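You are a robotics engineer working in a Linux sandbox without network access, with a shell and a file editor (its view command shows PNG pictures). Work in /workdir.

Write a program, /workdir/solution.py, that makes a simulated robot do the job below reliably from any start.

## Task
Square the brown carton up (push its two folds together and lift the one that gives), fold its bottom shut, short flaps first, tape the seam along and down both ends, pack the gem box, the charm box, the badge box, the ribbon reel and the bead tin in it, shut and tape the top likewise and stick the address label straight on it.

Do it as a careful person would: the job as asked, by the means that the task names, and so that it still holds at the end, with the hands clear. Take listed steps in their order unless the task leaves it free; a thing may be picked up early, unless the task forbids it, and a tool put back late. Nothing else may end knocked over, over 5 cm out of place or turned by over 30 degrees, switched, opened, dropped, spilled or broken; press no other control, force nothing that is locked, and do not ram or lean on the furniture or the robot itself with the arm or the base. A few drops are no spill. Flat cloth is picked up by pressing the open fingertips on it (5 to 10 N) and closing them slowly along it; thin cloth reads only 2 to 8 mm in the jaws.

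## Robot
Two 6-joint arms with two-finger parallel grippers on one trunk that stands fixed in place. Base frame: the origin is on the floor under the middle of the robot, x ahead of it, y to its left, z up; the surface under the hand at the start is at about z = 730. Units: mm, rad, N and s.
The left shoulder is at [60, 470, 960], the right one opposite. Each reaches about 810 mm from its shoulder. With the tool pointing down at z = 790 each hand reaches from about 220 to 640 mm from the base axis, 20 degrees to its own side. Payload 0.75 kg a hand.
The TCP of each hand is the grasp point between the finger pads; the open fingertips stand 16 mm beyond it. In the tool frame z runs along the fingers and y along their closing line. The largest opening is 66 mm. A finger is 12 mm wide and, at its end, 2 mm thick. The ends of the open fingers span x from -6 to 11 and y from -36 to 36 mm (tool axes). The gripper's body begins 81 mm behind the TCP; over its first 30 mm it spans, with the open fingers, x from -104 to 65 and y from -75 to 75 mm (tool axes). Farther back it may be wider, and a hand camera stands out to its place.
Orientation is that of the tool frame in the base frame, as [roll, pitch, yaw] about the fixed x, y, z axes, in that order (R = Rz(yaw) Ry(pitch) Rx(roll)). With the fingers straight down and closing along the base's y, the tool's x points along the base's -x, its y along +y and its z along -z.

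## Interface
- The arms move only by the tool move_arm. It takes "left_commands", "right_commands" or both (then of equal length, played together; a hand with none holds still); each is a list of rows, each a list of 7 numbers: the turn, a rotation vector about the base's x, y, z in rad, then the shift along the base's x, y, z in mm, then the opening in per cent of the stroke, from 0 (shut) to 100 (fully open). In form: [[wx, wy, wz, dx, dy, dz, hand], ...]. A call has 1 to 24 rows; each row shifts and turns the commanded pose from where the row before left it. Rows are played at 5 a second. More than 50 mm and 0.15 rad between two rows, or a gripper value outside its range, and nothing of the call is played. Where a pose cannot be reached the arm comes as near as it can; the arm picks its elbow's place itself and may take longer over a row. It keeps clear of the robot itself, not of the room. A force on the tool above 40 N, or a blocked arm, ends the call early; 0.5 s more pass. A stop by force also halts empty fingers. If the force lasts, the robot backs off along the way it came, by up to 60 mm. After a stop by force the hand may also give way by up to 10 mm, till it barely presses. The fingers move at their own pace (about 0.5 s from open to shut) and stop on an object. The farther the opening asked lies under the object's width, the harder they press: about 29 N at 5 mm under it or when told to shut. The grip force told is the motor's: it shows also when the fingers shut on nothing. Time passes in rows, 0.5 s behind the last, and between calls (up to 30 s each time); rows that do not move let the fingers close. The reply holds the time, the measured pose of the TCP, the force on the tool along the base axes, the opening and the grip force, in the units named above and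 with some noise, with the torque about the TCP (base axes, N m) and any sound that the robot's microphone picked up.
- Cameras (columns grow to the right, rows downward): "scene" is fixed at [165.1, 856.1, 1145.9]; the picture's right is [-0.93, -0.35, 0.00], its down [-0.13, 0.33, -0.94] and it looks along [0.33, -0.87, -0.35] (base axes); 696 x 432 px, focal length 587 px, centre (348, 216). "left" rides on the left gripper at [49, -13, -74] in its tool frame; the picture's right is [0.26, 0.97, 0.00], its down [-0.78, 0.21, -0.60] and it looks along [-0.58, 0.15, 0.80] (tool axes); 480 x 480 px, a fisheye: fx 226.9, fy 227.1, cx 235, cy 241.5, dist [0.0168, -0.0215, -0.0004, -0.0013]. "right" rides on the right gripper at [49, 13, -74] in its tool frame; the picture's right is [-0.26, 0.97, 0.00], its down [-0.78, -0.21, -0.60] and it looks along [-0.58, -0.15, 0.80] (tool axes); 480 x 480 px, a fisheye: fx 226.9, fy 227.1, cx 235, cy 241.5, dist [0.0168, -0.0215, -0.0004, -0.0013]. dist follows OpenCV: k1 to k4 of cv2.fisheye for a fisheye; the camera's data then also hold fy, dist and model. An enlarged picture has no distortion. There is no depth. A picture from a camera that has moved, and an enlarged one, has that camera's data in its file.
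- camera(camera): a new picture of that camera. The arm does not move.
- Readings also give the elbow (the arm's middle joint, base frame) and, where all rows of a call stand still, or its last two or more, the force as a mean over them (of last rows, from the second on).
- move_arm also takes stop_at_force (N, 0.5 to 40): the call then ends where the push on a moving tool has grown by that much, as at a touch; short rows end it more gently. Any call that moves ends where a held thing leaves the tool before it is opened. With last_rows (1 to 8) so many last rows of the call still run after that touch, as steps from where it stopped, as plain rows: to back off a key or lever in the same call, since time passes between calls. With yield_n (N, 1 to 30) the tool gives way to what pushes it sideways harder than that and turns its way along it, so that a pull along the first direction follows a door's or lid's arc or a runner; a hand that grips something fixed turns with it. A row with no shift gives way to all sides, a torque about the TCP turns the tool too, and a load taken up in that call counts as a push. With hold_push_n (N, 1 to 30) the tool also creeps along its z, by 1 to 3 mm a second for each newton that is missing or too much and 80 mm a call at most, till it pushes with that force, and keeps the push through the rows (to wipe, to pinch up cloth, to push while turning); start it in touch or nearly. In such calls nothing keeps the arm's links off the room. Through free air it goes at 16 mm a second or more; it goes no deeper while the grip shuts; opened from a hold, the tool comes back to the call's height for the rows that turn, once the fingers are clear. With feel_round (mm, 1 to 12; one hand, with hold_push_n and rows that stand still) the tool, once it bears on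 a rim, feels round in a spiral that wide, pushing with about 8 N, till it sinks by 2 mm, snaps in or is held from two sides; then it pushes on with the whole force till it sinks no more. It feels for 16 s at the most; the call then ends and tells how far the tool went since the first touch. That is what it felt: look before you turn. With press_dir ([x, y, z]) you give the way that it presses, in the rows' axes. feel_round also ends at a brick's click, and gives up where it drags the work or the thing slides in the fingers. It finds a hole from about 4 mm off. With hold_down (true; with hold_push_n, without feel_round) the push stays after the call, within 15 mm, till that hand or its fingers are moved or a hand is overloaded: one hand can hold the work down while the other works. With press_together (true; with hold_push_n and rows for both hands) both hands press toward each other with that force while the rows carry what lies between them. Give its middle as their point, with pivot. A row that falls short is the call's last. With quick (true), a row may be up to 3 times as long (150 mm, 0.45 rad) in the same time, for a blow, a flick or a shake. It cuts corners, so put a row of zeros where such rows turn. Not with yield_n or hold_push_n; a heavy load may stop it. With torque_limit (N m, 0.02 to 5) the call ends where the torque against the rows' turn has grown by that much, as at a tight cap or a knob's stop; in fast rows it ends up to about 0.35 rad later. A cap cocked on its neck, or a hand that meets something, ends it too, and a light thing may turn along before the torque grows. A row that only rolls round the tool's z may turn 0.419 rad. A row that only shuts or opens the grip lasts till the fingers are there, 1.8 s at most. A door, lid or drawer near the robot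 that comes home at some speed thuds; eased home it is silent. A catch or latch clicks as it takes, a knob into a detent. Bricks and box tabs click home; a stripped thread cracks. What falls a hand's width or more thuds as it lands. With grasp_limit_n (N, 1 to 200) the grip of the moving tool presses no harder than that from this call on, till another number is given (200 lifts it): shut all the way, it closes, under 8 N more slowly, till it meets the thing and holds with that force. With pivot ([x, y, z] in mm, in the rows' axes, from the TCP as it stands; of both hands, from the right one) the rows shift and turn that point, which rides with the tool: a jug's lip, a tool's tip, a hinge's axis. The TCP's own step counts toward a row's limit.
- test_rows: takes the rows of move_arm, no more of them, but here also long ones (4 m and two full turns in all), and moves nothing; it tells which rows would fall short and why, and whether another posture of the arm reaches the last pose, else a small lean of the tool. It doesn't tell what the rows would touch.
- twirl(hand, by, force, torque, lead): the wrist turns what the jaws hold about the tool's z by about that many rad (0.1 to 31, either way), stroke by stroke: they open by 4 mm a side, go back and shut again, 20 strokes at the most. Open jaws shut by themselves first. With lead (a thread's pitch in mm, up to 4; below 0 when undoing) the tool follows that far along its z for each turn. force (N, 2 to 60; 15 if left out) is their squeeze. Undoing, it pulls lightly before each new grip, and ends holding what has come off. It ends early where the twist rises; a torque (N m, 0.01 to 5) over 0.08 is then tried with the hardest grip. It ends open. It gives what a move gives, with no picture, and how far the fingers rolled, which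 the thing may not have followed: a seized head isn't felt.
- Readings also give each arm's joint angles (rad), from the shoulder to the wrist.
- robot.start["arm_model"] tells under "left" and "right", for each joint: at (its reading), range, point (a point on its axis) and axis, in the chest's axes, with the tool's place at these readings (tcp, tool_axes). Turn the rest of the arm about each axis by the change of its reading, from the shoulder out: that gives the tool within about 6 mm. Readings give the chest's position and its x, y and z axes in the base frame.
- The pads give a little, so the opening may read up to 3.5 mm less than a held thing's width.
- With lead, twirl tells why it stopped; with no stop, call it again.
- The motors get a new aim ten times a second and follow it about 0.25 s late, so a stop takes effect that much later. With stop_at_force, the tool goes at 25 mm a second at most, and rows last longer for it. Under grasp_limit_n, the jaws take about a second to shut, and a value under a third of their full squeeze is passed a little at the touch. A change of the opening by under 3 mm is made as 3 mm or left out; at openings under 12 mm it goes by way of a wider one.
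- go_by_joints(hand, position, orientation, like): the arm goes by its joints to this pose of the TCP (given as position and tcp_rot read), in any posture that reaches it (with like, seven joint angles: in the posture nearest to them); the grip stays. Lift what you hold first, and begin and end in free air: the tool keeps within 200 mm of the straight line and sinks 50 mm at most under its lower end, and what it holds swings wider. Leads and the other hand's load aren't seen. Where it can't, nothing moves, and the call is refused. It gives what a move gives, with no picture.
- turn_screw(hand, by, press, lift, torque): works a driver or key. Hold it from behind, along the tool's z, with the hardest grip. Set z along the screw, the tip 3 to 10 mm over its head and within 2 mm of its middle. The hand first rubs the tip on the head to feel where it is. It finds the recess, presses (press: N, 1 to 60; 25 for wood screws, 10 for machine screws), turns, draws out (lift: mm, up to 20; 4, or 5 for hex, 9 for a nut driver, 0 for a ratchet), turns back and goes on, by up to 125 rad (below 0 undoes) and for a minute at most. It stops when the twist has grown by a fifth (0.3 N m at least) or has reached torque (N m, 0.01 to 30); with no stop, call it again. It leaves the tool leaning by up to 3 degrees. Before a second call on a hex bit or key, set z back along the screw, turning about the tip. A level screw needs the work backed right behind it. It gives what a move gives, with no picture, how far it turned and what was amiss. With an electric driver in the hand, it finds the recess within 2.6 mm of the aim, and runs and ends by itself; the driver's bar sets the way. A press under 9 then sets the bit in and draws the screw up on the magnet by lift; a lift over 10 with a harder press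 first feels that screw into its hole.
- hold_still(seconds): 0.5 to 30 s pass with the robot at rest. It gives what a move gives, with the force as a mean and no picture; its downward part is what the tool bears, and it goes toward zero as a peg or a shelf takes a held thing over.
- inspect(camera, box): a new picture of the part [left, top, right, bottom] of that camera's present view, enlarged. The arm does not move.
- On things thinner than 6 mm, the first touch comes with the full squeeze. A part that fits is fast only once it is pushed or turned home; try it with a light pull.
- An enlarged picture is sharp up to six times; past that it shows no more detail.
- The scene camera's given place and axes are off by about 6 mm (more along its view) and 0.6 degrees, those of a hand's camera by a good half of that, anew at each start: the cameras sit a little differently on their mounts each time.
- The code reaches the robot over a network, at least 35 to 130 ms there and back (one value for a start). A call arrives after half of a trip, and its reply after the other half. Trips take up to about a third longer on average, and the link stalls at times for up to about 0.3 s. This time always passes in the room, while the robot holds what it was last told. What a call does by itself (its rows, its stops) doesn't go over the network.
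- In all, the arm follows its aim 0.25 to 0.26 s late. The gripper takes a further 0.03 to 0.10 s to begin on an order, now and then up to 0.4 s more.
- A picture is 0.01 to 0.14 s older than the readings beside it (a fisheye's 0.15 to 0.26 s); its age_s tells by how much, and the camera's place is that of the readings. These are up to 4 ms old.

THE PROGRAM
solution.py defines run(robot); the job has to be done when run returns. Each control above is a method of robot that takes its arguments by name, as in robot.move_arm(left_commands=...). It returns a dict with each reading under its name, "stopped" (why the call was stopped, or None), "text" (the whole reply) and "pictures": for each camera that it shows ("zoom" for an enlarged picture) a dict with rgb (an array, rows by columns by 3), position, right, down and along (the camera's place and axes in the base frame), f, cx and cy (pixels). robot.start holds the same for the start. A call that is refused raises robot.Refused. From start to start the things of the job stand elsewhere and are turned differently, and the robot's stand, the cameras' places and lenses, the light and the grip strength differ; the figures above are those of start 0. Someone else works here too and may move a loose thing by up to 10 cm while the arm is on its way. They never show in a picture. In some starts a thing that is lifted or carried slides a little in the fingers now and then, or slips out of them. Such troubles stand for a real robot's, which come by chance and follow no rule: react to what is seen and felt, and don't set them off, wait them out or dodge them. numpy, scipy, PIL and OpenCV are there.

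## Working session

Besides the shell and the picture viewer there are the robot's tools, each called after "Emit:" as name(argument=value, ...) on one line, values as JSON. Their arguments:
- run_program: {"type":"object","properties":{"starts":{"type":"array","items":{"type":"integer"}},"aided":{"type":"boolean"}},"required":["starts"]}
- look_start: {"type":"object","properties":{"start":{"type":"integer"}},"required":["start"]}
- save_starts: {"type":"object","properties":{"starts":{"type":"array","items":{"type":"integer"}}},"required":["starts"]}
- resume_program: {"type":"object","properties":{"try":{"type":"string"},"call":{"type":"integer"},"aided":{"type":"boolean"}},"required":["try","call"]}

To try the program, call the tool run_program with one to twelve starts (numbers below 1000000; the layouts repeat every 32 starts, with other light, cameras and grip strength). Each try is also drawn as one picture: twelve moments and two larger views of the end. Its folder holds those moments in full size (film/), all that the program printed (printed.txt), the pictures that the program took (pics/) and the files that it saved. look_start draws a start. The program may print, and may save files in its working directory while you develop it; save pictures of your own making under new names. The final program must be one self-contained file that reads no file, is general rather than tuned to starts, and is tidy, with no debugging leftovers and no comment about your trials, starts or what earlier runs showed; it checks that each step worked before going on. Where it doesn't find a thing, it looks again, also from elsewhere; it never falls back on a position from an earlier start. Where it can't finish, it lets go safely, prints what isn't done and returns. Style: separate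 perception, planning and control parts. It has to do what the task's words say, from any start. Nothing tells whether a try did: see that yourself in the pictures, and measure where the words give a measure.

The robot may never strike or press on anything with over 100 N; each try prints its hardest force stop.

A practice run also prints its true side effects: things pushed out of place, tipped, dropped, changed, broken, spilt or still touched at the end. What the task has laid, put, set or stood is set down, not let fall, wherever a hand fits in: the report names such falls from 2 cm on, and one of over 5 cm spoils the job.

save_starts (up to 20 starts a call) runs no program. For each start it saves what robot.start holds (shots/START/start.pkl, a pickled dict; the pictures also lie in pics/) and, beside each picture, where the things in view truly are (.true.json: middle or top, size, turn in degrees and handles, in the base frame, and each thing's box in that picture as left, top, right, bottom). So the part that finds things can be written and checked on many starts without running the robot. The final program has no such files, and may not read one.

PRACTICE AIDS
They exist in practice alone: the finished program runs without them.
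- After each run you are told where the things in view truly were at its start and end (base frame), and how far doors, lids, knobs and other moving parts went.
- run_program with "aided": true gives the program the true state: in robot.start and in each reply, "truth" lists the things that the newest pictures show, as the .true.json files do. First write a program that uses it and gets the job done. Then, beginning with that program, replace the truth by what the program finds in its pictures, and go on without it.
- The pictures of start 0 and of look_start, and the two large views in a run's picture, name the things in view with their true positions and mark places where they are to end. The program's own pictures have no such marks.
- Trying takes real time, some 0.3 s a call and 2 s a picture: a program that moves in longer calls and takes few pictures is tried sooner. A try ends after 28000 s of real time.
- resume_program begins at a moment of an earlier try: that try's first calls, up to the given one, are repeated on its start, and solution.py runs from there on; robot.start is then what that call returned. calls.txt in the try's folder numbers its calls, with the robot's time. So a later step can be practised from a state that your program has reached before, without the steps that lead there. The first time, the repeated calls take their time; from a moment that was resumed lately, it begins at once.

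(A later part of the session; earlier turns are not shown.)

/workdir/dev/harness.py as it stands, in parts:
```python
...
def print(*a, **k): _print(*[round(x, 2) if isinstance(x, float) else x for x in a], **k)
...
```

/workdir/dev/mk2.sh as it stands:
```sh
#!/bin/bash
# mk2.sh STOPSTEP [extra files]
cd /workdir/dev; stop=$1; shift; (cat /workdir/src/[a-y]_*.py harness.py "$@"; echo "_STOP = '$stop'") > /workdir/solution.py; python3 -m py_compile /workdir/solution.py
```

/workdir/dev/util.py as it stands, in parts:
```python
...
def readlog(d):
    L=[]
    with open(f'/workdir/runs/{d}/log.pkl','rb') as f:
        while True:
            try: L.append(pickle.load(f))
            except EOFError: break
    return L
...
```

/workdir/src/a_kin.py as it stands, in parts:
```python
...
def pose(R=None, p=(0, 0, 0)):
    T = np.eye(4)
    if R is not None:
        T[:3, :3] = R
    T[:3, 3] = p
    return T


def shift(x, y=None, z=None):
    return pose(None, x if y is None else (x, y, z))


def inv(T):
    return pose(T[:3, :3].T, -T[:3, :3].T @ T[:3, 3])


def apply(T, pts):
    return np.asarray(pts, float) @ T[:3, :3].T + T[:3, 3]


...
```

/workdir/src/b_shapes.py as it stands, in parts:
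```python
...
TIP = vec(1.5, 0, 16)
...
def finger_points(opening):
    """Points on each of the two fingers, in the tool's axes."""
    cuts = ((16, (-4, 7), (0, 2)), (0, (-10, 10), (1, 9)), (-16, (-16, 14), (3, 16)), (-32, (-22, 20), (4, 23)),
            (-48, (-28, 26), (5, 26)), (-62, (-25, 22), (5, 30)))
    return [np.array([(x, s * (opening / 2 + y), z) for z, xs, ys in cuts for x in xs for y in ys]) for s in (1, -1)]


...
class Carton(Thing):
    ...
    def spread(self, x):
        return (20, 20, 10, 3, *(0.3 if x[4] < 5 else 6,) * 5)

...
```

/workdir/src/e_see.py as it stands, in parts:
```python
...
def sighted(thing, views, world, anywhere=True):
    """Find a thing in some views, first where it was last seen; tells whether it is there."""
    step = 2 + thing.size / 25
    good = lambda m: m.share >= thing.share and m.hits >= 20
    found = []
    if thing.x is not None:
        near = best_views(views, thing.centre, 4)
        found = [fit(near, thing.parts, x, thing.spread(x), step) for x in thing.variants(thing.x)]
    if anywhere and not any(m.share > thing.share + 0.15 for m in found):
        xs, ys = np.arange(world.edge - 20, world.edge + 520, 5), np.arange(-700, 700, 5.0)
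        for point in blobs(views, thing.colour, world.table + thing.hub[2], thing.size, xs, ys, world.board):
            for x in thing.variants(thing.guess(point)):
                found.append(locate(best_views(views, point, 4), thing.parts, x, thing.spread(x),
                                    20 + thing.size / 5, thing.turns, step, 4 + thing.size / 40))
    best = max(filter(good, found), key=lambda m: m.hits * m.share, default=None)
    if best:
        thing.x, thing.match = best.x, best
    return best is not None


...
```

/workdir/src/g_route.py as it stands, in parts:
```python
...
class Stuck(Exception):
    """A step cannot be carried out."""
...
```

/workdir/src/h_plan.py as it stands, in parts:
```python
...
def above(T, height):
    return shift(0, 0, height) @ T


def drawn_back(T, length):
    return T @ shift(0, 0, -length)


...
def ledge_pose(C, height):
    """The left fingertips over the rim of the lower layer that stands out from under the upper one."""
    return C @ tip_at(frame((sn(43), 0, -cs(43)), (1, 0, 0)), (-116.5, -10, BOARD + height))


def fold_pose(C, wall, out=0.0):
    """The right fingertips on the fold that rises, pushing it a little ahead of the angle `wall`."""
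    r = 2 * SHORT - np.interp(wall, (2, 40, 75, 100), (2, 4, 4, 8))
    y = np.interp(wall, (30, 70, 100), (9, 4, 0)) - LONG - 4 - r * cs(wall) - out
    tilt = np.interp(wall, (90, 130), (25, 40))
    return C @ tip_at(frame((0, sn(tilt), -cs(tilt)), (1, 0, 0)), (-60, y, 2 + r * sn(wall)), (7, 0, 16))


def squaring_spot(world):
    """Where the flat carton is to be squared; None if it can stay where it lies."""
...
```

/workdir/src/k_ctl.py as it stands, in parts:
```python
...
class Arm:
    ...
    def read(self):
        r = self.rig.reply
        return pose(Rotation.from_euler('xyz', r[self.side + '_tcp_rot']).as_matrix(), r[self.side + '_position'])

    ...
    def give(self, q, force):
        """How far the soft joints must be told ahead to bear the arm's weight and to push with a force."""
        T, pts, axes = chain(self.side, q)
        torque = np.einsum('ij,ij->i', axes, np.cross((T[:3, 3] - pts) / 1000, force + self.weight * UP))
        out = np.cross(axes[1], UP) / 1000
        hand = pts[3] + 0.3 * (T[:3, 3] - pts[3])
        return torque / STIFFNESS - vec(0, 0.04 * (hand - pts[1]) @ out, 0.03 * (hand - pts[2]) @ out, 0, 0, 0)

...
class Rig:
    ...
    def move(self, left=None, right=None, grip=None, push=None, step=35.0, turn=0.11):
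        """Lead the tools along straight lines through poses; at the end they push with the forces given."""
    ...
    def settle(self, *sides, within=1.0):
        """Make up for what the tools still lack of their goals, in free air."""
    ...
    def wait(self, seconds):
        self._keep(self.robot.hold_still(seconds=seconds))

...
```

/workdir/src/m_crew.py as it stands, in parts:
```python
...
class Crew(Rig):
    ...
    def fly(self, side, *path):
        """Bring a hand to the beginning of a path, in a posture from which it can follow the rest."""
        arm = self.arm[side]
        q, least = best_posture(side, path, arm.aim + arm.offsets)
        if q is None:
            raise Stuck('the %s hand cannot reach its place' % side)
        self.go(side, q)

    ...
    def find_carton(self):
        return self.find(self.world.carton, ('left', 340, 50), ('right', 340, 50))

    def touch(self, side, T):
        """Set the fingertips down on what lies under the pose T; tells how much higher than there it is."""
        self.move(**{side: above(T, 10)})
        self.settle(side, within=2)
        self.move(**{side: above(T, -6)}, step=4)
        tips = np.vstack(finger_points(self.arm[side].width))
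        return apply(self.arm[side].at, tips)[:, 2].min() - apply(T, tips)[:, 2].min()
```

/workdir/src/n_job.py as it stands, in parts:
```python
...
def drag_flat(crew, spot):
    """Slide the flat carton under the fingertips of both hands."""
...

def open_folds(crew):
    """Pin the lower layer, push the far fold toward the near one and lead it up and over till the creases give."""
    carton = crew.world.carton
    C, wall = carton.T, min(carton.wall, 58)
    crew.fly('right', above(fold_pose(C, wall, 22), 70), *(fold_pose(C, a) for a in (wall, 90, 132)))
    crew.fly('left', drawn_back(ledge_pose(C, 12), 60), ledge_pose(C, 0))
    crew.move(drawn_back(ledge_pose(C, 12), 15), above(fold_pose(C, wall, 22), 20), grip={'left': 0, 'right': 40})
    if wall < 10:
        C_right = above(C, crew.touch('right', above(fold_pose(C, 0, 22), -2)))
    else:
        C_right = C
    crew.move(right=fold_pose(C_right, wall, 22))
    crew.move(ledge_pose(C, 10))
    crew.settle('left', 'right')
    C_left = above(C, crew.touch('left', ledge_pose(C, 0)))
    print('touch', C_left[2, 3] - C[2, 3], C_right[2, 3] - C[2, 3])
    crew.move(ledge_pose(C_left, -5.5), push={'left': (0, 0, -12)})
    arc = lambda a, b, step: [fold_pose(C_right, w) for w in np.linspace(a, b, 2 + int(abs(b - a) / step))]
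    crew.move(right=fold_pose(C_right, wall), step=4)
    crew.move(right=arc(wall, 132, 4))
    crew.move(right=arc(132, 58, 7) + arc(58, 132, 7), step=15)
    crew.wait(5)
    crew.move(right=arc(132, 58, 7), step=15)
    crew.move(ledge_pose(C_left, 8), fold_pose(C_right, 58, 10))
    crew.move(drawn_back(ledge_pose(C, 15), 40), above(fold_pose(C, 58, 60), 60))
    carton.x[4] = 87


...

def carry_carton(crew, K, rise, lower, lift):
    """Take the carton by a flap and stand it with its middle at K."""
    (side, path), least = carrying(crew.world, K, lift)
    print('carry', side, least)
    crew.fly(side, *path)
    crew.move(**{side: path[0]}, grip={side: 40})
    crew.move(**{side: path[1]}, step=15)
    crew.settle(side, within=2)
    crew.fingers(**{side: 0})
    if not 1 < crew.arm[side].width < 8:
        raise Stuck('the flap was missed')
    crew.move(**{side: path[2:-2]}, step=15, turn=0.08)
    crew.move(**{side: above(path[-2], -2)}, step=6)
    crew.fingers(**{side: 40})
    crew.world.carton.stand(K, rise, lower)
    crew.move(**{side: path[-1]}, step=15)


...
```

Emit:
run_program(starts=[1,3,10], aided=true)

```text
start 1: the program ran to its end; ended at 375 s after 233 calls; force stops 1, the hardest at 40 N; side effects: none; picture: runs/072_start1/film.png
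truly, at the start (base frame, mm): brown carton middle [460.0, 80.0, 732.0], turned -90.0 degrees; gem box middle [380.0, 421.0, 744.0], turned -55.0 degrees; brown carton inside top [420.0, 80.0, 808.0], turned -90.0 degrees; charm box middle [486.0, 463.0, 745.0], turned 130.0 degrees; badge box middle [359.0, 238.0, 742.0], turned -20.0 degrees; ribbon reel middle [455.0, 284.0, 744.0], turned 162.0 degrees; bead tin middle [622.0, 427.0, 743.0], turned 68.0 degrees; address label middle [515.0, -440.0, 805.0], turned -90.0 degrees; brown carton back bottom flap middle [376.0, -70.0, 741.0], turned to 0.0 degrees (shut 90.0, open 0.0); brown carton back wall middle [460.0, -70.0, 741.0], turned to 178.0 degrees (shut 90.0, open 0.0); brown carton front bottom flap middle [376.0, 80.0, 732.0], turned to 0.0 degrees (shut 90.0, open 0.0); brown carton left bottom flap middle [380.0, 115.0, 738.0], turned to 0.0 degrees (shut 90.0, open 0.0); brown carton left wall middle [460.0, 115.0, 738.0], turned to 2.0 degrees (shut 90.0, open 0.0); brown carton back top flap middle [544.0, -70.0, 741.0], turned to 0.0 degrees (shut 90.0, open 0.0); brown carton front top flap middle [544.0, 80.0, 732.0], turned to 0.0 degrees (shut 90.0, open 0.0); brown carton left top flap middle [540.0, 115.0, 738.0], turned to 0.0 degrees (shut 90.0, open 0.0)
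truly, at the end (base frame, mm): brown carton middle [460.0, 80.0, 732.0], turned -90.0 degrees; gem box middle [380.0, 421.0, 744.0], turned -55.0 degrees; brown carton inside top [420.0, 80.0, 808.0], turned -90.0 degrees; charm box middle [486.0, 463.0, 745.0], turned 130.0 degrees; badge box middle [359.0, 238.0, 742.0], turned -20.0 degrees; ribbon reel middle [455.0, 284.0, 744.0], turned 162.0 degrees; bead tin middle [622.0, 427.0, 743.0], turned 68.0 degrees; address label middle [515.0, -440.0, 805.0], turned -90.0 degrees; label feeder middle [541.0, -440.0, 767.0], turned -90.0 degrees; red tape gun middle [499.0, -281.0, 759.0], turned 2.0 degrees
truly, parts that move: brown carton back bottom flap turns from 90 (shut) to 0 (open) degrees: 0 at the start, 0 to 0 on the way, 0 at the end; brown carton back wall turns from 90 (shut) to 0 (open) degrees: 178 at the start, 178 to 178 on the way, 178 at the end; brown carton front bottom flap turns from 90 (shut) to 0 (open) degrees: 0 at the start, 0 to 0 on the way, 0 at the end; brown carton left bottom flap turns from 90 (shut) to 0 (open) degrees: 0 at the start, 0 to 0 on the way, 0 at the end; brown carton left wall turns from 90 (shut) to 0 (open) degrees: 2 at the start, 2 to 2 on the way, 2 at the end; brown carton back top flap turns from 90 (shut) to 0 (open) degrees: 0 at the start, 0 to 0 on the way, 0 at the end; brown carton front top flap turns from 90 (shut) to 0 (open) degrees: 0 at the start, 0 to 0 on the way, 0 at the end; brown carton left top flap turns from 90 (shut) to 0 (open) degrees: 0 at the start, 0 to 0 on the way, 0 at the end
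== survey done at call 79 (cpu 11)
   table 728.8 E 291 gun [ 498.8 -284.7] label [ 514.  -444.2   -0.2] shares [9.9 9.6 9.7 9.8 9.9 8.8 9.5 8.9]
left (615,289) 25/-23: -3.4 | (515,322) 25/-78: -3.1 | (626,260) 25/-35: -2.0 | (351,367) 25/83: -2.1 | (577,351) 0/145: -2.6 | (594,323) 0/-89: -2.8 | (584,290) 0/-5: -2.9 | (569,251) 25/-39: -3.1 | (515,336) 0/-20: -2.3 | (551,238) 25/39: -3.6 | (568,352) 0/-149: -2.5 | (388,309) 0/-63: -2.2 | (584,217) 25/-2: -3.5 | (556,219) 0/-43: -3.0
   [215] STOP stopped in row 5 (right hand): the force on the tool passed its limit at 40 N (the readings are from after the stop); the commande <>
a move ended early
right (348,-260) 25/178: -2.7 | (385,-392) 0/83: -2.5 | (390,-400) 0/-82: -2.6 | (358,-456) 25/-107: -1.9 | (412,-362) 0/28: -2.6 | (325,-456) 25/-170: -3.0 | (432,-239) 0/-149: -2.4 | (339,-456) 25/-109: -1.8 | (353,-479) 25/96: -2.0 | (331,-493) 0/151: -2.7 | (440,-249) 25/-85: -1.7 | (324,-421) 25/-64: -1.2 | (352,-405) 0/107: -2.2
== touch done at call 233 (cpu 5)

start 3: the program ran to its end; ended at 387 s after 248 calls; force stops 2, the hardest at 43 N; side effects: none; picture: runs/072_start3/film.png
truly, at the start (base frame, mm): brown carton middle [384.0, 59.0, 732.0], turned -96.0 degrees; gem box middle [659.0, 331.0, 744.0], turned 94.0 degrees; brown carton inside top [345.0, 63.0, 808.0], turned -96.0 degrees; charm box middle [564.0, 140.0, 745.0], turned -97.0 degrees; badge box middle [390.0, 361.0, 742.0], turned 51.0 degrees; ribbon reel middle [526.0, 383.0, 744.0], turned -166.0 degrees; bead tin middle [419.0, 257.0, 743.0], turned -93.0 degrees; address label middle [586.0, -508.0, 805.0], turned -66.0 degrees; brown carton back wall middle [369.0, -91.0, 741.0], turned to 178.0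 degrees (shut 90.0, open 0.0); brown carton back bottom flap middle [285.0, -82.0, 741.0], turned to 0.0 degrees (shut 90.0, open 0.0); brown carton front bottom flap middle [301.0, 67.0, 732.0], turned to 0.0 degrees (shut 90.0, open 0.0); brown carton back top flap middle [452.0, -99.0, 741.0], turned to 0.0 degrees (shut 90.0, open 0.0); brown carton left wall middle [388.0, 93.0, 738.0], turned to 2.0 degrees (shut 90.0, open 0.0); brown carton left bottom flap middle [308.0, 102.0, 738.0], turned to 0.0 degrees (shut 90.0, open 0.0); brown carton front top flap middle [468.0, 50.0, 732.0], turned to 0.0 degrees (shut 90.0, open 0.0); brown carton left top flap middle [467.0, 85.0, 738.0], turned to 0.0 degrees (shut 90.0, open 0.0)
truly, at the end (base frame, mm): brown carton middle [384.0, 59.0, 732.0], turned -96.0 degrees; gem box middle [659.0, 331.0, 744.0], turned 94.0 degrees; brown carton inside top [345.0, 63.0, 808.0], turned -96.0 degrees; charm box middle [564.0, 140.0, 745.0], turned -97.0 degrees; badge box middle [390.0, 361.0, 742.0], turned 51.0 degrees; ribbon reel middle [526.0, 383.0, 744.0], turned -166.0 degrees; bead tin middle [419.0, 257.0, 743.0], turned -93.0 degrees; address label middle [586.0, -508.0, 805.0], turned -66.0 degrees; red tape gun middle [449.0, -331.0, 759.0], turned 2.0 degrees; label feeder middle [610.0, -498.0, 767.0], turned -66.0 degrees
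truly, parts that move: brown carton back wall turns from 90 (shut) to 0 (open) degrees: 178 at the start, 178 to 178 on the way, 178 at the end; brown carton back bottom flap turns from 90 (shut) to 0 (open) degrees: 0 at the start, 0 to 0 on the way, 0 at the end; brown carton front bottom flap turns from 90 (shut) to 0 (open) degrees: 0 at the start, 0 to 0 on the way, 0 at the end; brown carton back top flap turns from 90 (shut) to 0 (open) degrees: 0 at the start, 0 to 0 on the way, 0 at the end; brown carton left wall turns from 90 (shut) to 0 (open) degrees: 2 at the start, 2 to 2 on the way, 2 at the end; brown carton left bottom flap turns from 90 (shut) to 0 (open) degrees: 0 at the start, 0 to 0 on the way, 0 at the end; brown carton front top flap turns from 90 (shut) to 0 (open) degrees: 0 at the start, 0 to 0 on the way, 0 at the end; brown carton left top flap turns from 90 (shut) to 0 (open) degrees: 0 at the start, 0 to 0 on the way, 0 at the end
== survey done at call 79 (cpu 12)
   table 729.5 E 243 gun [ 452.8 -330.4] label [ 591.6 -507.9   23.9] shares [9.5 8.6 9.8 8.6 9.1 8.6 9.3 8.3]
   [108] STOP stopped in row 5 (left hand): the force on the tool passed its limit at 43 N (the readings are from after the stop); the commanded <>
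a move ended early
left (567,243) 25/-17: -1.9 | (321,376) 0/164: -0.7 | (578,214) 25/-30: -0.5 | (283,225) 0/-29: -0.1 | (529,305) 0/152: -1.4 | (546,277) 0/-83: -1.2 | (521,206) 25/-32: -0.9 | (298,272) 25/153: -0.0 | (547,299) 25/-76: -1.2 | (357,298) 25/86: -1.3 | (563,340) 25/97: -1.7 | (320,220) 0/-145: -0.3 | (520,306) 0/-143: -1.3
   [202] STOP stopped in row 5 (right hand): the force on the tool passed its limit at 43 N (the readings are from after the stop); the commande <>
a move ended early
right (418,-386) 25/111: -2.6 | (336,-421) 25/111: -1.9 | (315,-258) 25/-122: -1.9 | (530,-213) 0/-25: -1.5 | (439,-487) 0/115: -2.5 | (414,-482) 0/96: -2.3 | (527,-156) 0/36: -1.6 | (448,-465) 0/-115: -2.2 | (522,-180) 0/89: -1.3 | (405,-541) 0/-148: -2.8 | (377,-258) 0/73: -1.3 | (472,-500) 25/28: -3.1 | (402,-465) 0/172: -2.1
== touch done at call 248 (cpu 4)

start 10: the program ran to its end; ended at 351 s after 231 calls; force stops 3, the hardest at 46 N; side effects: none; picture: runs/072_start10/film.png
truly, at the start (base frame, mm): brown carton middle [441.0, 167.0, 732.0], turned -91.0 degrees; gem box middle [373.0, 451.0, 744.0], turned 99.0 degrees; brown carton inside top [401.0, 168.0, 808.0], turned -91.0 degrees; charm box middle [493.0, 550.0, 745.0], turned -12.0 degrees; badge box middle [592.0, 493.0, 742.0], turned -174.0 degrees; ribbon reel middle [337.0, 330.0, 744.0], turned -76.0 degrees; bead tin middle [476.0, 433.0, 743.0], turned -14.0 degrees; address label middle [505.0, -348.0, 805.0], turned -72.0 degrees; brown carton back bottom flap middle [353.0, 19.0, 741.0], turned to 0.0 degrees (shut 90.0, open 0.0); brown carton front bottom flap middle [357.0, 169.0, 732.0], turned to 0.0 degrees (shut 90.0, open 0.0); brown carton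 back wall middle [437.0, 17.0, 741.0], turned to 178.0 degrees (shut 90.0, open 0.0); brown carton left bottom flap middle [362.0, 204.0, 738.0], turned to 0.0 degrees (shut 90.0, open 0.0); brown carton left wall middle [442.0, 202.0, 738.0], turned to 2.0 degrees (shut 90.0, open 0.0); brown carton back top flap middle [521.0, 15.0, 741.0], turned to 0.0 degrees (shut 90.0, open 0.0); brown carton front top flap middle [525.0, 165.0, 732.0], turned to 0.0 degrees (shut 90.0, open 0.0); brown carton left top flap middle [522.0, 200.0, 738.0], turned to 0.0 degrees (shut 90.0, open 0.0)
truly, at the end (base frame, mm): brown carton middle [441.0, 167.0, 732.0], turned -91.0 degrees; gem box middle [373.0, 451.0, 744.0], turned 99.0 degrees; brown carton inside top [401.0, 168.0, 808.0], turned -91.0 degrees; charm box middle [493.0, 550.0, 745.0], turned -12.0 degrees; badge box middle [592.0, 493.0, 742.0], turned -174.0 degrees; ribbon reel middle [337.0, 330.0, 744.0], turned -76.0 degrees; bead tin middle [476.0, 433.0, 743.0], turned -14.0 degrees; address label middle [505.0, -348.0, 805.0], turned -72.0 degrees; label feeder middle [529.0, -340.0, 767.0], turned -72.0 degrees
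truly, parts that move: brown carton back bottom flap turns from 90 (shut) to 0 (open) degrees: 0 at the start, 0 to 0 on the way, 0 at the end; brown carton front bottom flap turns from 90 (shut) to 0 (open) degrees: 0 at the start, 0 to 0 on the way, 0 at the end; brown carton back wall turns from 90 (shut) to 0 (open) degrees: 178 at the start, 178 to 178 on the way, 178 at the end; brown carton left bottom flap turns from 90 (shut) to 0 (open) degrees: 0 at the start, 0 to 0 on the way, 0 at the end; brown carton left wall turns from 90 (shut) to 0 (open) degrees: 2 at the start, 2 to 2 on the way, 2 at the end; brown carton back top flap turns from 90 (shut) to 0 (open) degrees: 0 at the start, 0 to 0 on the way, 0 at the end; brown carton front top flap turns from 90 (shut) to 0 (open) degrees: 0 at the start, 0 to 0 on the way, 0 at the end; brown carton left top flap turns from 90 (shut) to 0 (open) degrees: 0 at the start, 0 to 0 on the way, 0 at the end
== survey done at call 79 (cpu 13)
   table 727.5 E 249 gun [ 458.5 -179.5] label [ 514.1 -346.7   18. ] shares [9.7 9.3 9.7 7.9 9.9 9.5 9.7 8.5]
   [109] STOP stopped in row 5 (left hand): the force on the tool passed its limit at 45 N (the readings are from after the stop); the commanded <>
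a move ended early
   [146] STOP stopped in row 5 (left hand): the force on the tool passed its limit at 46 N (the readings are from after the stop); the commanded <>
a move ended early
left (573,394) 25/-33: -5.3 | (327,527) 0/133: -3.2 | (376,560) 0/79: -4.2 | (452,343) 0/-152: -3.4 | (584,365) 25/-44: -3.8 | (443,360) 25/-173: -4.0 | (586,372) 0/106: -4.9 | (552,428) 0/-100: -4.6 | (542,395) 0/-15: -4.2 | (304,423) 25/124: -2.9 | (591,420) 25/59: -4.2 | (418,542) 0/-144: -4.4
   [223] STOP stopped in row 5 (right hand): the force on the tool passed its limit at 40 N (the readings are from after the stop); the commande <>
a move ended early
right (337,-353) 25/89: -2.2 | (342,-270) 25/86: -1.5 | (318,-284) 0/29: -1.6 | (411,-390) 0/-173: -1.5 | (306,-155) 25/162: -2.8 | (343,-287) 0/64: -1.8 | (348,-294) 0/-102: -1.6 | (316,-351) 25/-129: -1.1 | (329,-388) 25/-179: -1.9 | (283,-351) 25/165: -2.0 | (390,-134) 0/-162: -2.6 | (369,-392) 25/75: -1.9 | (398,-144) 25/-99: -1.5
== touch done at call 231 (cpu 5)
```

```bash
cd /workdir/dev; cat u2.py; cat > q1.py <<'EOF'
from u2 import *
for run,ns in (('072_start1',[215]),('072_start3',[108,202]),('072_start10',[109,146,223])):
    L={n:(name,kw,d) for n,name,kw,d in readlog(run)}
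    for n in ns:
        name,kw,d=L[n]; s='left' if 'left_commands' in kw else 'right'; p=L[n-1][2]
        print(run,n,s,'before',p[s+'_position'],p[s+'_force'],'after',d[s+'_position'],d[s+'_force'],np.array(kw[s+'_commands']).sum(0)[3:6].round(1),np.round(d[s+'_joint angles'],2))
        print(d['stopped'])
EOF
python3 q1.py
```

```text
import time,json,glob,pickle,os,sys
for _f in sorted(glob.glob('/workdir/src/[a-y]_*.py')): exec(compile(open(_f).read(),_f,'exec'))
exec('\n'.join(open('/workdir/dev/util.py').read().split('\n')[2:]).replace('def ortho','def ortho0').replace('def grid','def tile'))
np.set_printoptions(precision=2,suppress=True,linewidth=200)
def loadviews(run,name='survey'):
    ds,extra=pickle.load(open(f'/workdir/runs/{run}/{name}.pkl','rb')); out=[]
    for d in ds:
        v=View.__new__(View); v.__dict__.update(d); v.tints={}; out.append(v)
    return out,extra
def calibrated(run):
    f=f'/tmp/cal2_{run}.pkl'; V,T=loadviews(run)
    if not os.path.exists(f): pickle.dump(calibrate(V),open(f,'wb'))
    c,marks,n=pickle.load(open(f,'rb')); T['marks']=marks
    for v in V: v.on_tool=c[v.side][1]; v.tool=chain(v.side,v.q+c[v.side][0])[0]; v.T=v.tool@v.on_tool
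    for s in SIDE:
        W=[v for v in V if v.side==s]; w=table_white(W)
        for v in W: v.white=w
    return V,T,c
def overlay(v,parts,crop=None,s=3,step=4,base=None):
    im=cv2.resize(v.rgb if base is None else np.dstack([(np.clip(v.tint(base),0,1)*255).astype(np.uint8)]*3),None,fx=s,fy=s,interpolation=cv2.INTER_CUBIC); A=[]
    for col,so in parts.items():
        k,own,n=outline(v,so,step)
        if not len(k): continue
        px=(v.project(placed(so,k,own))+0.5)*s-0.5; A.append(px)
        for p in px: cv2.circle(im,tuple(np.round(p).astype(int).tolist()),1,(0,255,0),-1)
    if crop and A:
        A=np.vstack(A); c=((A.min(0)+A.max(0))/2).astype(int); c=np.clip(c,crop//2,480*s-crop//2); im=im[c[1]-crop//2:c[1]+crop//2,c[0]-crop//2:c[0]+crop//2]
    return im
072_start1 215 right before [332.2, -402.3, 757.6] [1.2, 1.2, 2.6] after [331.1, -402.4, 746.6] [-0.8, 1.6, 4.8] [  4.5   0.3 -17.8] [0.23 0.35 0.   2.39 0.07 0.39 0.87]
stopped in row 5 (right hand): the force on the tool passed its limit at 40 N (the readings are from after the stop); the commanded pose is now the measured one
072_start3 108 left before [324.8, 385.2, 757.2] [-4.3, 4.0, 3.4] after [325.3, 383.8, 745.9] [-1.0, 0.5, 2.5] [ -0.2   0.4 -19.4] [0.31 0.35 0.   2.38 0.02 0.41 1.39]
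stopped in row 5 (left hand): the force on the tool passed its limit at 43 N (the readings are from after the stop); the commanded pose is now the measured one
072_start3 202 right before [308.0, -436.4, 756.2] [-6.4, -2.1, 3.3] after [308.9, -437.9, 745.9] [0.2, 0.1, 0.0] [  0.5  -0.8 -19.4] [ 0.11  0.32  0.    2.47  0.06  0.38 -0.2 ]
stopped in row 5 (right hand): the force on the tool passed its limit at 43 N (the readings are from after the stop); the commanded pose is now the measured one
072_start10 109 left before [284.5, 376.6, 759.2] [4.4, -3.3, -5.9] after [283.8, 379.2, 746.2] [0.5, 2.5, 1.9] [  1.1   0.7 -23.9] [ 0.36  0.31  0.    2.49  0.07  0.39 -0.47]
stopped in row 5 (left hand): the force on the tool passed its limit at 45 N (the readings are from after the stop); the commanded pose is now the measured one
072_start10 146 left before [279.5, 506.4, 756.3] [2.0, -0.1, 1.8] after [277.9, 506.8, 745.0] [-0.3, -1.2, 3.4] [  5.2   1.7 -18.1] [-0.19  0.28  0.    2.56  0.08  0.34 -1.03]
stopped in row 5 (left hand): the force on the tool passed its limit at 46 N (the readings are from after the stop); the commanded pose is now the measured one
072_start10 223 right before [282.7, -305.1, 755.6] [-0.6, 1.5, 4.4] after [283.7, -305.3, 745.2] [1.9, 0.4, 4.1] [  3.5   2.8 -17.9] [ 0.66  0.36  0.    2.36 -0.06  0.45  1.38]
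stopped in row 5 (right hand): the force on the tool passed its limit at 40 N (the readings are from after the stop); the commanded pose is now the measured one
```

```bash
cd /workdir/dev; cat e9.py | head -70; cat ../runs/070_start1/printed.txt | head -40
```

```text
def run(robot):
    g=_start(robot)
    C=_carton(_truth(g))
    PL=lambda C,z: C@tipat(frame((0,-sn(30),-cs(30)),(-1,0,0)),(0,60,z),(-4,0,16))
    PR=lambda C,z: C@tipat(frame((0,sn(30),-cs(30)),(1,0,0)),(0,-170,z),(-4,0,16))
    g.fly('left',PL(C,130)); g.fly('right',PR(C,130))
    g.move(PL(C,30),PR(C,30),grip={'left':0,'right':0})
    g.move(PL(C,5),PR(C,8),step=8); print([apply(g.at(s),(-4,0,16)) for s in SIDE])
    for D in (pose(rz(10),(485,40,730)),pose(rz(0),(485,30,730))):
        g.move(PL(D,5),PR(D,8),step=12,turn=0.05); _st(g,'drag'); C=_carton(_truth(g))
    g.move(PL(D,120),PR(D,60)); C=_carton(_truth(g))
    L=lambda x,z,t=43: C@tipat(frame((sn(t),0,-cs(t)),(1,0,0)),(x,-10,z),(1.5,0,16))
    R=lambda y,z,t=25: C@tipat(frame((0,sn(t),-cs(t)),(1,0,0)),(-60,y,z),(7,0,16))
    g.fly('left',L(-125,100)); g.move([R(-275,60)] and None,[R(-275,60),R(-275,20)],grip={'right':60})
    g.move(L(-125,20),R(-275,6)); g.move(L(-116.5,15)); g.settle('left','right')
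    g.move(L(-116.5,2),step=5); print('dz',apply(g.at('left'),(1.5,0,16))[2]-730)
    g.move(L(-116.5,-2),push={'left':(0,0,-12)}); _st(g,'ledge','left'); print('dz',apply(g.at('left'),(1.5,0,16))[2]-730)
    def arc(a):
        d=np.interp(a,(2,40,75,100),(2,4,4,8)); lead=np.interp(a,(30,70,100),(9,4,0))
        return (-114-(150-d)*cs(a)+lead,2+(150-d)*sn(a),np.interp(a,(90,130),(25,40)))
    g.move(right=R(*arc(2)),step=4)
    g.move(right=[R(*arc(a)) for a in np.linspace(2,132,34)[1:]]); _st(g,'arc'); T=_truth(g)
    if _wall(T)<100: return
    for hold in (0.5,5,20):
        g.robot.hold_still(seconds=hold); print('bent',_wall(_truth(g,show=False)))
        g.move(right=[R(*arc(b)) for b in np.linspace(132,58,12)],step=15); w=_wall(_truth(g,show=False)); print('rest',w)
        if w>87: break
        g.move(right=[R(*arc(b)) for b in np.linspace(58,132,12)],step=15)
    else: g.move(right=[R(*arc(b)) for b in np.linspace(132,58,12)],step=15)
    g.move(L(-135,70),shift(0,-60,60)@g.goal('right'))
    _zoom(g,(460,0,780),200); _truth(g)
    _keep(g,'squared')
== survey done at call 79 (cpu 11)
   table 729.1 E 291 gun [ 498.4 -284.2] label [ 513.5 -443.5   -0.2] shares [ 9.9  9.4  9.5  9.7 10.   9.1  9.1  8.7]
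   [85] carton [461  77   0 729   2   0   0   0   0] 0.93 err [ 1.5 -3.2 -1.4] -0.3 | BBF=0 BTF=0 BW=178 FBF=0 FTF=0 LBF=0 LTF=0 LW=2 RBF=-0 RTF=-0 RW=2
   [97] carton [499  64  -6 729   2   0   0   0   0] 0.90 err [ 0.2 -3.7 -1.1] 0.1 | BBF=0 BTF=0 BW=178 FBF=0 FTF=0 LBF=0 LTF=0 LW=2 RBF=-0 RTF=-0 RW=2
touch 5.43 3.27
   [126] carton [498  66  -5 729   2   0   0   0   0] 0.99 err [ 1.4 -3.8 -1.1] -0.1 | BBF=0 BTF=0 BW=178 FBF=-0 FTF=0 LBF=0 LTF=0 LW=2 RBF=-0 RTF=-0 RW=2
   [132] carton [499  66  -5 727   2   0   0   0   0] 0.95 err [ 2.1 -3.8 -3.4] -0.3 | BBF=0 BTF=0 BW=178 FBF=-0 FTF=0 LBF=0 LTF=0 LW=2 RBF=-0 RTF=-0 RW=2
touch 7.14 5.32
   [161] carton [512  73  -9 728   2   0   0   0   0] 0.99 err [ 2.  -4.1 -2.6] -0.2 | BBF=0 BTF=0 BW=178 FBF=-0 FTF=0 LBF=0 LTF=0 LW=2 RBF=-0 RTF=-0 RW=2
   [167] carton [512  73  -9 727   2   0   0   0   0] 0.88 err [ 1.9 -3.9 -3.5] -0.2 | BBF=0 BTF=0 BW=178 FBF=-0 FTF=0 LBF=0 LTF=0 LW=2 RBF=-0 RTF=-0 RW=2
touch 7.86 5.37
   [195] carton [512  74  -8 729   2   0   0   0   0] 0.95 err [ 1.3 -3.8 -1.7] -0.3 | BBF=0 BTF=0 BW=178 FBF=-0 FTF=0 LBF=0 LTF=0 LW=2 RBF=-0 RTF=-0 RW=2
   [201] carton [513  75  -8 728   2   0   0   0   0] 0.92 err [ 1.6 -3.3 -2.2] -0.4 | BBF=0 BTF=0 BW=178 FBF=-0 FTF=0 LBF=0 LTF=0 LW=2 RBF=-0 RTF=-0 RW=2
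touch 6.47 4.32
   [230] carton [515  75  -8 729   2   0   0   0   0] 0.99 err [ 1.  -3.9 -1.3] 0.2 | BBF=0 BTF=0 BW=178 FBF=-0 FTF=0 LBF=0 LTF=0 LW=2 RBF=-0 RTF=-0 RW=2
   [236] carton [515  75  -8 728   2   0   0   0   0] 0.93 err [ 1.1 -3.6 -2.7] 0.2 | BBF=0 BTF=0 BW=178 FBF=-0 FTF=0 LBF=0 LTF=0 LW=2 RBF=-0 RTF=-0 RW=2
touch 6.96 4.44
   [265] carton [518  78  -7 728   2   0   0   0   0] 0.99 err [ 1.7 -3.4 -2.2] 0.2 | BBF=0 BTF=0 BW=178 FBF=-0 FTF=0 LBF=0 LTF=0 LW=2 RBF=-0 RTF=-0 RW=2
   [271] carton [518  78  -7 727   2   0   0   0   0] 0.94 err [ 1.8 -3.1 -3.4] 0.2 | BBF=0 BTF=0 BW=178 FBF=-0 FTF=0 LBF=0 LTF=0 LW=2 RBF=-0 RTF=-0 RW=2
touch 0.53 5.13
FAILED Stuck('the carton does not stay square') [('square_carton', 1701)]
```

```bash
cd /workdir && python3 - <<'EOF'
import re
p='src/m_crew.py'; s=open(p).read()
i=s.index('    def touch(self')
s=s[:i]+'''    def touch(self, side, T, force=8.0):
        """Set the fingertips down on what lies under the pose T; tells how much higher than there it is."""
        self.move(**{side: above(T, 10)})
        self.settle(side)
        self.move(**{side: above(T, -1)}, push={side: (0, 0, -force)}, step=3)
        tips = np.vstack(finger_points(self.arm[side].width))
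        return apply(self.arm[side].at, tips)[:, 2].min() - apply(T, tips)[:, 2].min()
'''
open(p,'w').write(s)
p='src/n_job.py'; s=open(p).read()
i=s.index('def open_folds'); j=s.index('def carry_carton')
s=s[:i]+'''def feel_ledge(crew, C):
    """Feel outward from the upper layer till the left fingertips come down on the lower one; tells their pose."""
    for out in np.arange(-1, 10, 2.2):
        T = ledge_pose(C @ shift(-out, 0, 0), 0)
        height = crew.touch('left', T)
        print('   ledge', out, height, apply(inv(C) @ crew.arm['left'].at, TIP))
        if height < 1.5:
            return above(T, height)
    raise Stuck('the lower layer was not felt')


def open_folds(crew):
    """Pin the lower layer, push the far fold toward the near one and lead it up and over till the creases give."""
    carton = crew.world.carton
    C, wall = carton.T, min(carton.wall, 58)
    crew.fly('right', above(fold_pose(C, wall, 22), 70), *(fold_pose(C, a) for a in (wall, 90, 132)))
    crew.fly('left', drawn_back(ledge_pose(C, 12), 60), ledge_pose(C, 0))
    crew.move(drawn_back(ledge_pose(C, 12), 15), above(fold_pose(C, wall, 22), 20), grip={'left': 0, 'right': 40})
    crew.move(right=fold_pose(C, wall, 22), step=8)
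    crew.settle('right')
    pin = feel_ledge(crew, C)
    crew.move(above(pin, -1), push={'left': (0, 0, -19)})
    arc = lambda a, b, step: [fold_pose(C, w) for w in np.linspace(a, b, 2 + int(abs(b - a) / step))]
    crew.move(right=fold_pose(C, wall), step=4)
    crew.move(right=arc(wall, 132, 4))
    crew.move(right=arc(132, 58, 7) + arc(58, 132, 7), step=15)
    crew.wait(5)
    crew.move(right=arc(132, 58, 7), step=15)
    crew.move(above(pin, 8), fold_pose(C, 58, 10))
    crew.move(drawn_back(ledge_pose(C, 15), 40), above(fold_pose(C, 58, 60), 60))
    carton.x[4] = 87


def square_carton(crew):
    carton = crew.world.carton
    for attempt in range(8):
        crew.find_carton()
        if carton.wall > 82:
            return
        spot = squaring_spot(crew.world) if carton.wall < 10 and attempt != 3 else None
        if spot is None:
            open_folds(crew)
        else:
            drag_flat(crew, spot)
    raise Stuck('the carton does not stay square')


'''+s[j:]
open(p,'w').write(s)
p='src/b_shapes.py'; s=open(p).read()
s=s.replace("return (20, 20, 10, 3, *(0.3 if x[4] < 5 else 6,) * 5)","return (20, 20, 10, 1, *(0.3 if x[4] < 5 else 6,) * 5)")
open(p,'w').write(s)
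p='src/e_see.py'; s=open(p).read()
s=s.replace("    if thing.x is not None:\n        near =","    if thing.x is not None:\n        near =")
open(p,'w').write(s)
EOF
dev/mk2.sh stand; grep -n "^79\|^ *79" runs/072_start1/calls.txt | head -2
```

```text
79:79 114.8 s hold_still
```

Emit:
resume_program(try="072_start1", call=79, aided=true)

```text
start 1: the program ran to its end; ended at 451 s after 190 calls; force stops 0; side effects: none; picture: runs/073_start1/film.png
truly, at the start (base frame, mm): brown carton middle [460.0, 80.0, 732.0], turned -90.0 degrees; gem box middle [380.0, 421.0, 744.0], turned -55.0 degrees; brown carton inside top [420.0, 80.0, 808.0], turned -90.0 degrees; charm box middle [486.0, 463.0, 745.0], turned 130.0 degrees; badge box middle [359.0, 238.0, 742.0], turned -20.0 degrees; ribbon reel middle [455.0, 284.0, 744.0], turned 162.0 degrees; bead tin middle [622.0, 427.0, 743.0], turned 68.0 degrees; address label middle [515.0, -440.0, 805.0], turned -90.0 degrees; brown carton back bottom flap middle [376.0, -70.0, 741.0], turned to 0.0 degrees (shut 90.0, open 0.0); brown carton back wall middle [460.0, -70.0, 741.0], turned to 178.0 degrees (shut 90.0, open 0.0); brown carton front bottom flap middle [376.0, 80.0, 732.0], turned to 0.0 degrees (shut 90.0, open 0.0); brown carton left bottom flap middle [380.0, 115.0, 738.0], turned to 0.0 degrees (shut 90.0, open 0.0); brown carton left wall middle [460.0, 115.0, 738.0], turned to 2.0 degrees (shut 90.0, open 0.0); brown carton back top flap middle [544.0, -70.0, 741.0], turned to 0.0 degrees (shut 90.0, open 0.0); brown carton front top flap middle [544.0, 80.0, 732.0], turned to 0.0 degrees (shut 90.0, open 0.0); brown carton left top flap middle [540.0, 115.0,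 738.0], turned to 0.0 degrees (shut 90.0, open 0.0)
truly, at the end (base frame, mm): brown carton middle [332.0, -69.0, 732.0], turned -55.0 degrees; gem box middle [380.0, 421.0, 744.0], turned -55.0 degrees; charm box middle [486.0, 463.0, 745.0], turned 130.0 degrees; badge box middle [359.0, 238.0, 742.0], turned -20.0 degrees; ribbon reel middle [455.0, 284.0, 744.0], turned 162.0 degrees; bead tin middle [622.0, 427.0, 743.0], turned 68.0 degrees; address label middle [515.0, -440.0, 805.0], turned -90.0 degrees; brown carton left top flap middle [339.0, 61.0, 808.0], turned to -1.1 degrees (shut 90.0, open 0.0); brown carton back bottom flap middle [275.0, -133.0, 885.0], turned to -1.2 degrees (shut 90.0, open 0.0); brown carton back top flap middle [412.0, -38.0, 884.0], turned to 0.1 degrees (shut 90.0, open 0.0); brown carton back wall middle [344.0, -85.0, 884.0], turned to 97.9 degrees (shut 90.0, open 0.0); brown carton left wall middle [274.0, 15.0, 808.0], turned to 82.1 degrees (shut 90.0, open 0.0); brown carton front top flap middle [401.0, -21.0, 732.0], turned to 1.0 degrees (shut 90.0, open 0.0); brown carton right bottom flap middle [335.0, -214.0, 808.0], turned to 1.1 degrees (shut 90.0, open 0.0); brown carton right wall middle [401.0, -169.0, 808.0], turned to 82.1 degrees (shut 90.0, open 0.0); brown carton left bottom flap middle [209.0, -32.0, 808.0], turned to 1.5 degrees (shut 90.0, open 0.0)
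truly, parts that move: brown carton back bottom flap turns from 90 (shut) to 0 (open) degrees: 0 at the start, -17 to 2.7 on the way, -1.2 at the end; brown carton back wall turns from 90 (shut) to 0 (open) degrees: 178 at the start, 47 to 178 on the way, 97.9 at the end; brown carton front bottom flap turns from 90 (shut) to 0 (open) degrees: 0 at the start, -0.2 to 0 on the way, 0 at the end; brown carton left bottom flap turns from 90 (shut) to 0 (open) degrees: 0 at the start, 0 to 1.5 on the way, 1.5 at the end; brown carton left wall turns from 90 (shut) to 0 (open) degrees: 2 at the start, 2 to 133 on the way, 82.1 at the end; brown carton back top flap turns from 90 (shut) to 0 (open) degrees: 0 at the start, 0 to 0.1 on the way, 0.1 at the end; brown carton front top flap turns from 90 (shut) to 0 (open) degrees: 0 at the start, 0 to 1 on the way, 1 at the end; brown carton left top flap turns from 90 (shut) to 0 (open) degrees: 0 at the start, -1.1 to 0 on the way, -1.1 at the end
resumed 072_start1/state_survey.key 0.4
   [85] carton [461  76   0 728   2   0   0   0   0] 0.95 err [ 0.9 -4.  -2.1] -0.2 | BBF=0 BTF=0 BW=178 FBF=0 FTF=0 LBF=0 LTF=0 LW=2
   [97] carton [498  64  -5 728   2   0   0   0   0] 0.95 err [ 0.8 -4.6 -2.1] 0.2 | BBF=0 BTF=0 BW=178 FBF=0 FTF=0 LBF=0 LTF=0 LW=2
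   ledge -1.0 6.0 [-113.8  -11.5    9.6]
   ledge 1.2 -4.05 [-121.4   -8.1   -0.6]
   [127] carton [505  71  -8 728   2   0   0   0   0] 0.99 err [ 1.2 -4.6 -2.3] 0.1 | BBF=0 BTF=0 BW=178 FBF=-0 FTF=0 LBF=0 LTF=0 LW=2
   [133] carton [505  72  -8 727   2   0   0   0   0] 0.97 err [ 1.5 -3.9 -2.8] 0.1 | BBF=0 BTF=0 BW=178 FBF=-0 FTF=0 LBF=0 LTF=0 LW=2
   ledge -1.0 6.84 [-112.9  -11.1   10.4]
   ledge 1.2 -3.42 [-120.7   -8.9    0.1]
   [164] carton [515  78 -11 728   2   0   0   0   0] 0.98 err [ 1.8 -4.3 -2.5] -0.3 | BBF=0 BTF=0 BW=178 FBF=-0 FTF=0 LBF=0 LTF=0 LW=2
   [170] carton [515  78 -11 728   2   0   0   0   0] 0.94 err [ 2.2 -4.1 -2.7] -0.4 | BBF=0 BTF=0 BW=178 FBF=-0 FTF=0 LBF=0 LTF=0 LW=2 RBF=-0
   ledge -1.0 6.91 [-112.7  -11.2   10.5]
   ledge 1.2 -0.3 [-117.8   -9.1    3.2]
   [203] carton [517  77 -11 728  86   1   1   1  -1] 0.90 err [ 1.8 -3.3 -2.3] 0.3 | BBF=0 BTF=0 BW=93 FBF=-0 FTF=0 LBF=0 LTF=0 LW=87 RBF=1 RTF=-0 RW=87
== square done at call 204 (cpu 4)
spot [418. -60.] 144.0 [57.  53.3 30.8 46.7 61.3 76.3 38.8 50.9 78.9]
carry left 26.92
   [222] NOT SEEN carton
   [227] NOT SEEN carton
   [230] NOT SEEN carton
   [233] NOT SEEN carton
   [236] NOT SEEN carton
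   [239] NOT SEEN carton
   [242] carton [369 -49 125 728  90   0   0   0   0] 0.61 err [-26.  -23.9 117. ] -0.1 | BBF=-1 BTF=0 BW=98 FBF=0 FTF=1 LBF=2 LTF=-1 LW=82 RBF=1 RTF=0 RW=82
   [248] NOT SEEN carton
   [251] carton [370 -49 125 728  90   0   0   0   0] 0.48 err [-24.6 -24.4 117. ] -0.0 | BBF=-1 BTF=0 BW=98 FBF=0 FTF=1 LBF=2 LTF=-1 LW=82 RBF=1 RTF=0 RW=82
   [257] NOT SEEN carton
   [260] carton [370 -49 125 728  91   0   0   0   0] 0.53 err [-25.  -24.6 117. ] -0.2 | BBF=-1 BTF=0 BW=98 FBF=0 FTF=1 LBF=2 LTF=-1 LW=82 RBF=1 RTF=0 RW=82
   [266] NOT SEEN carton
   [269] carton [369 -49 125 728  91   0   0   0   0] 0.50 err [-25.5 -24.6 117. ] -0.1 | BBF=-1 BTF=0 BW=98 FBF=0 FTF=1 LBF=2 LTF=-1 LW=82 RBF=1 RTF=0 RW=82
FAILED Stuck('the carton cannot be made out') [('stand_carton', 1741), ('stand_at_best', 1736), ('find_carton', 1630), ('find', 1627)]
```

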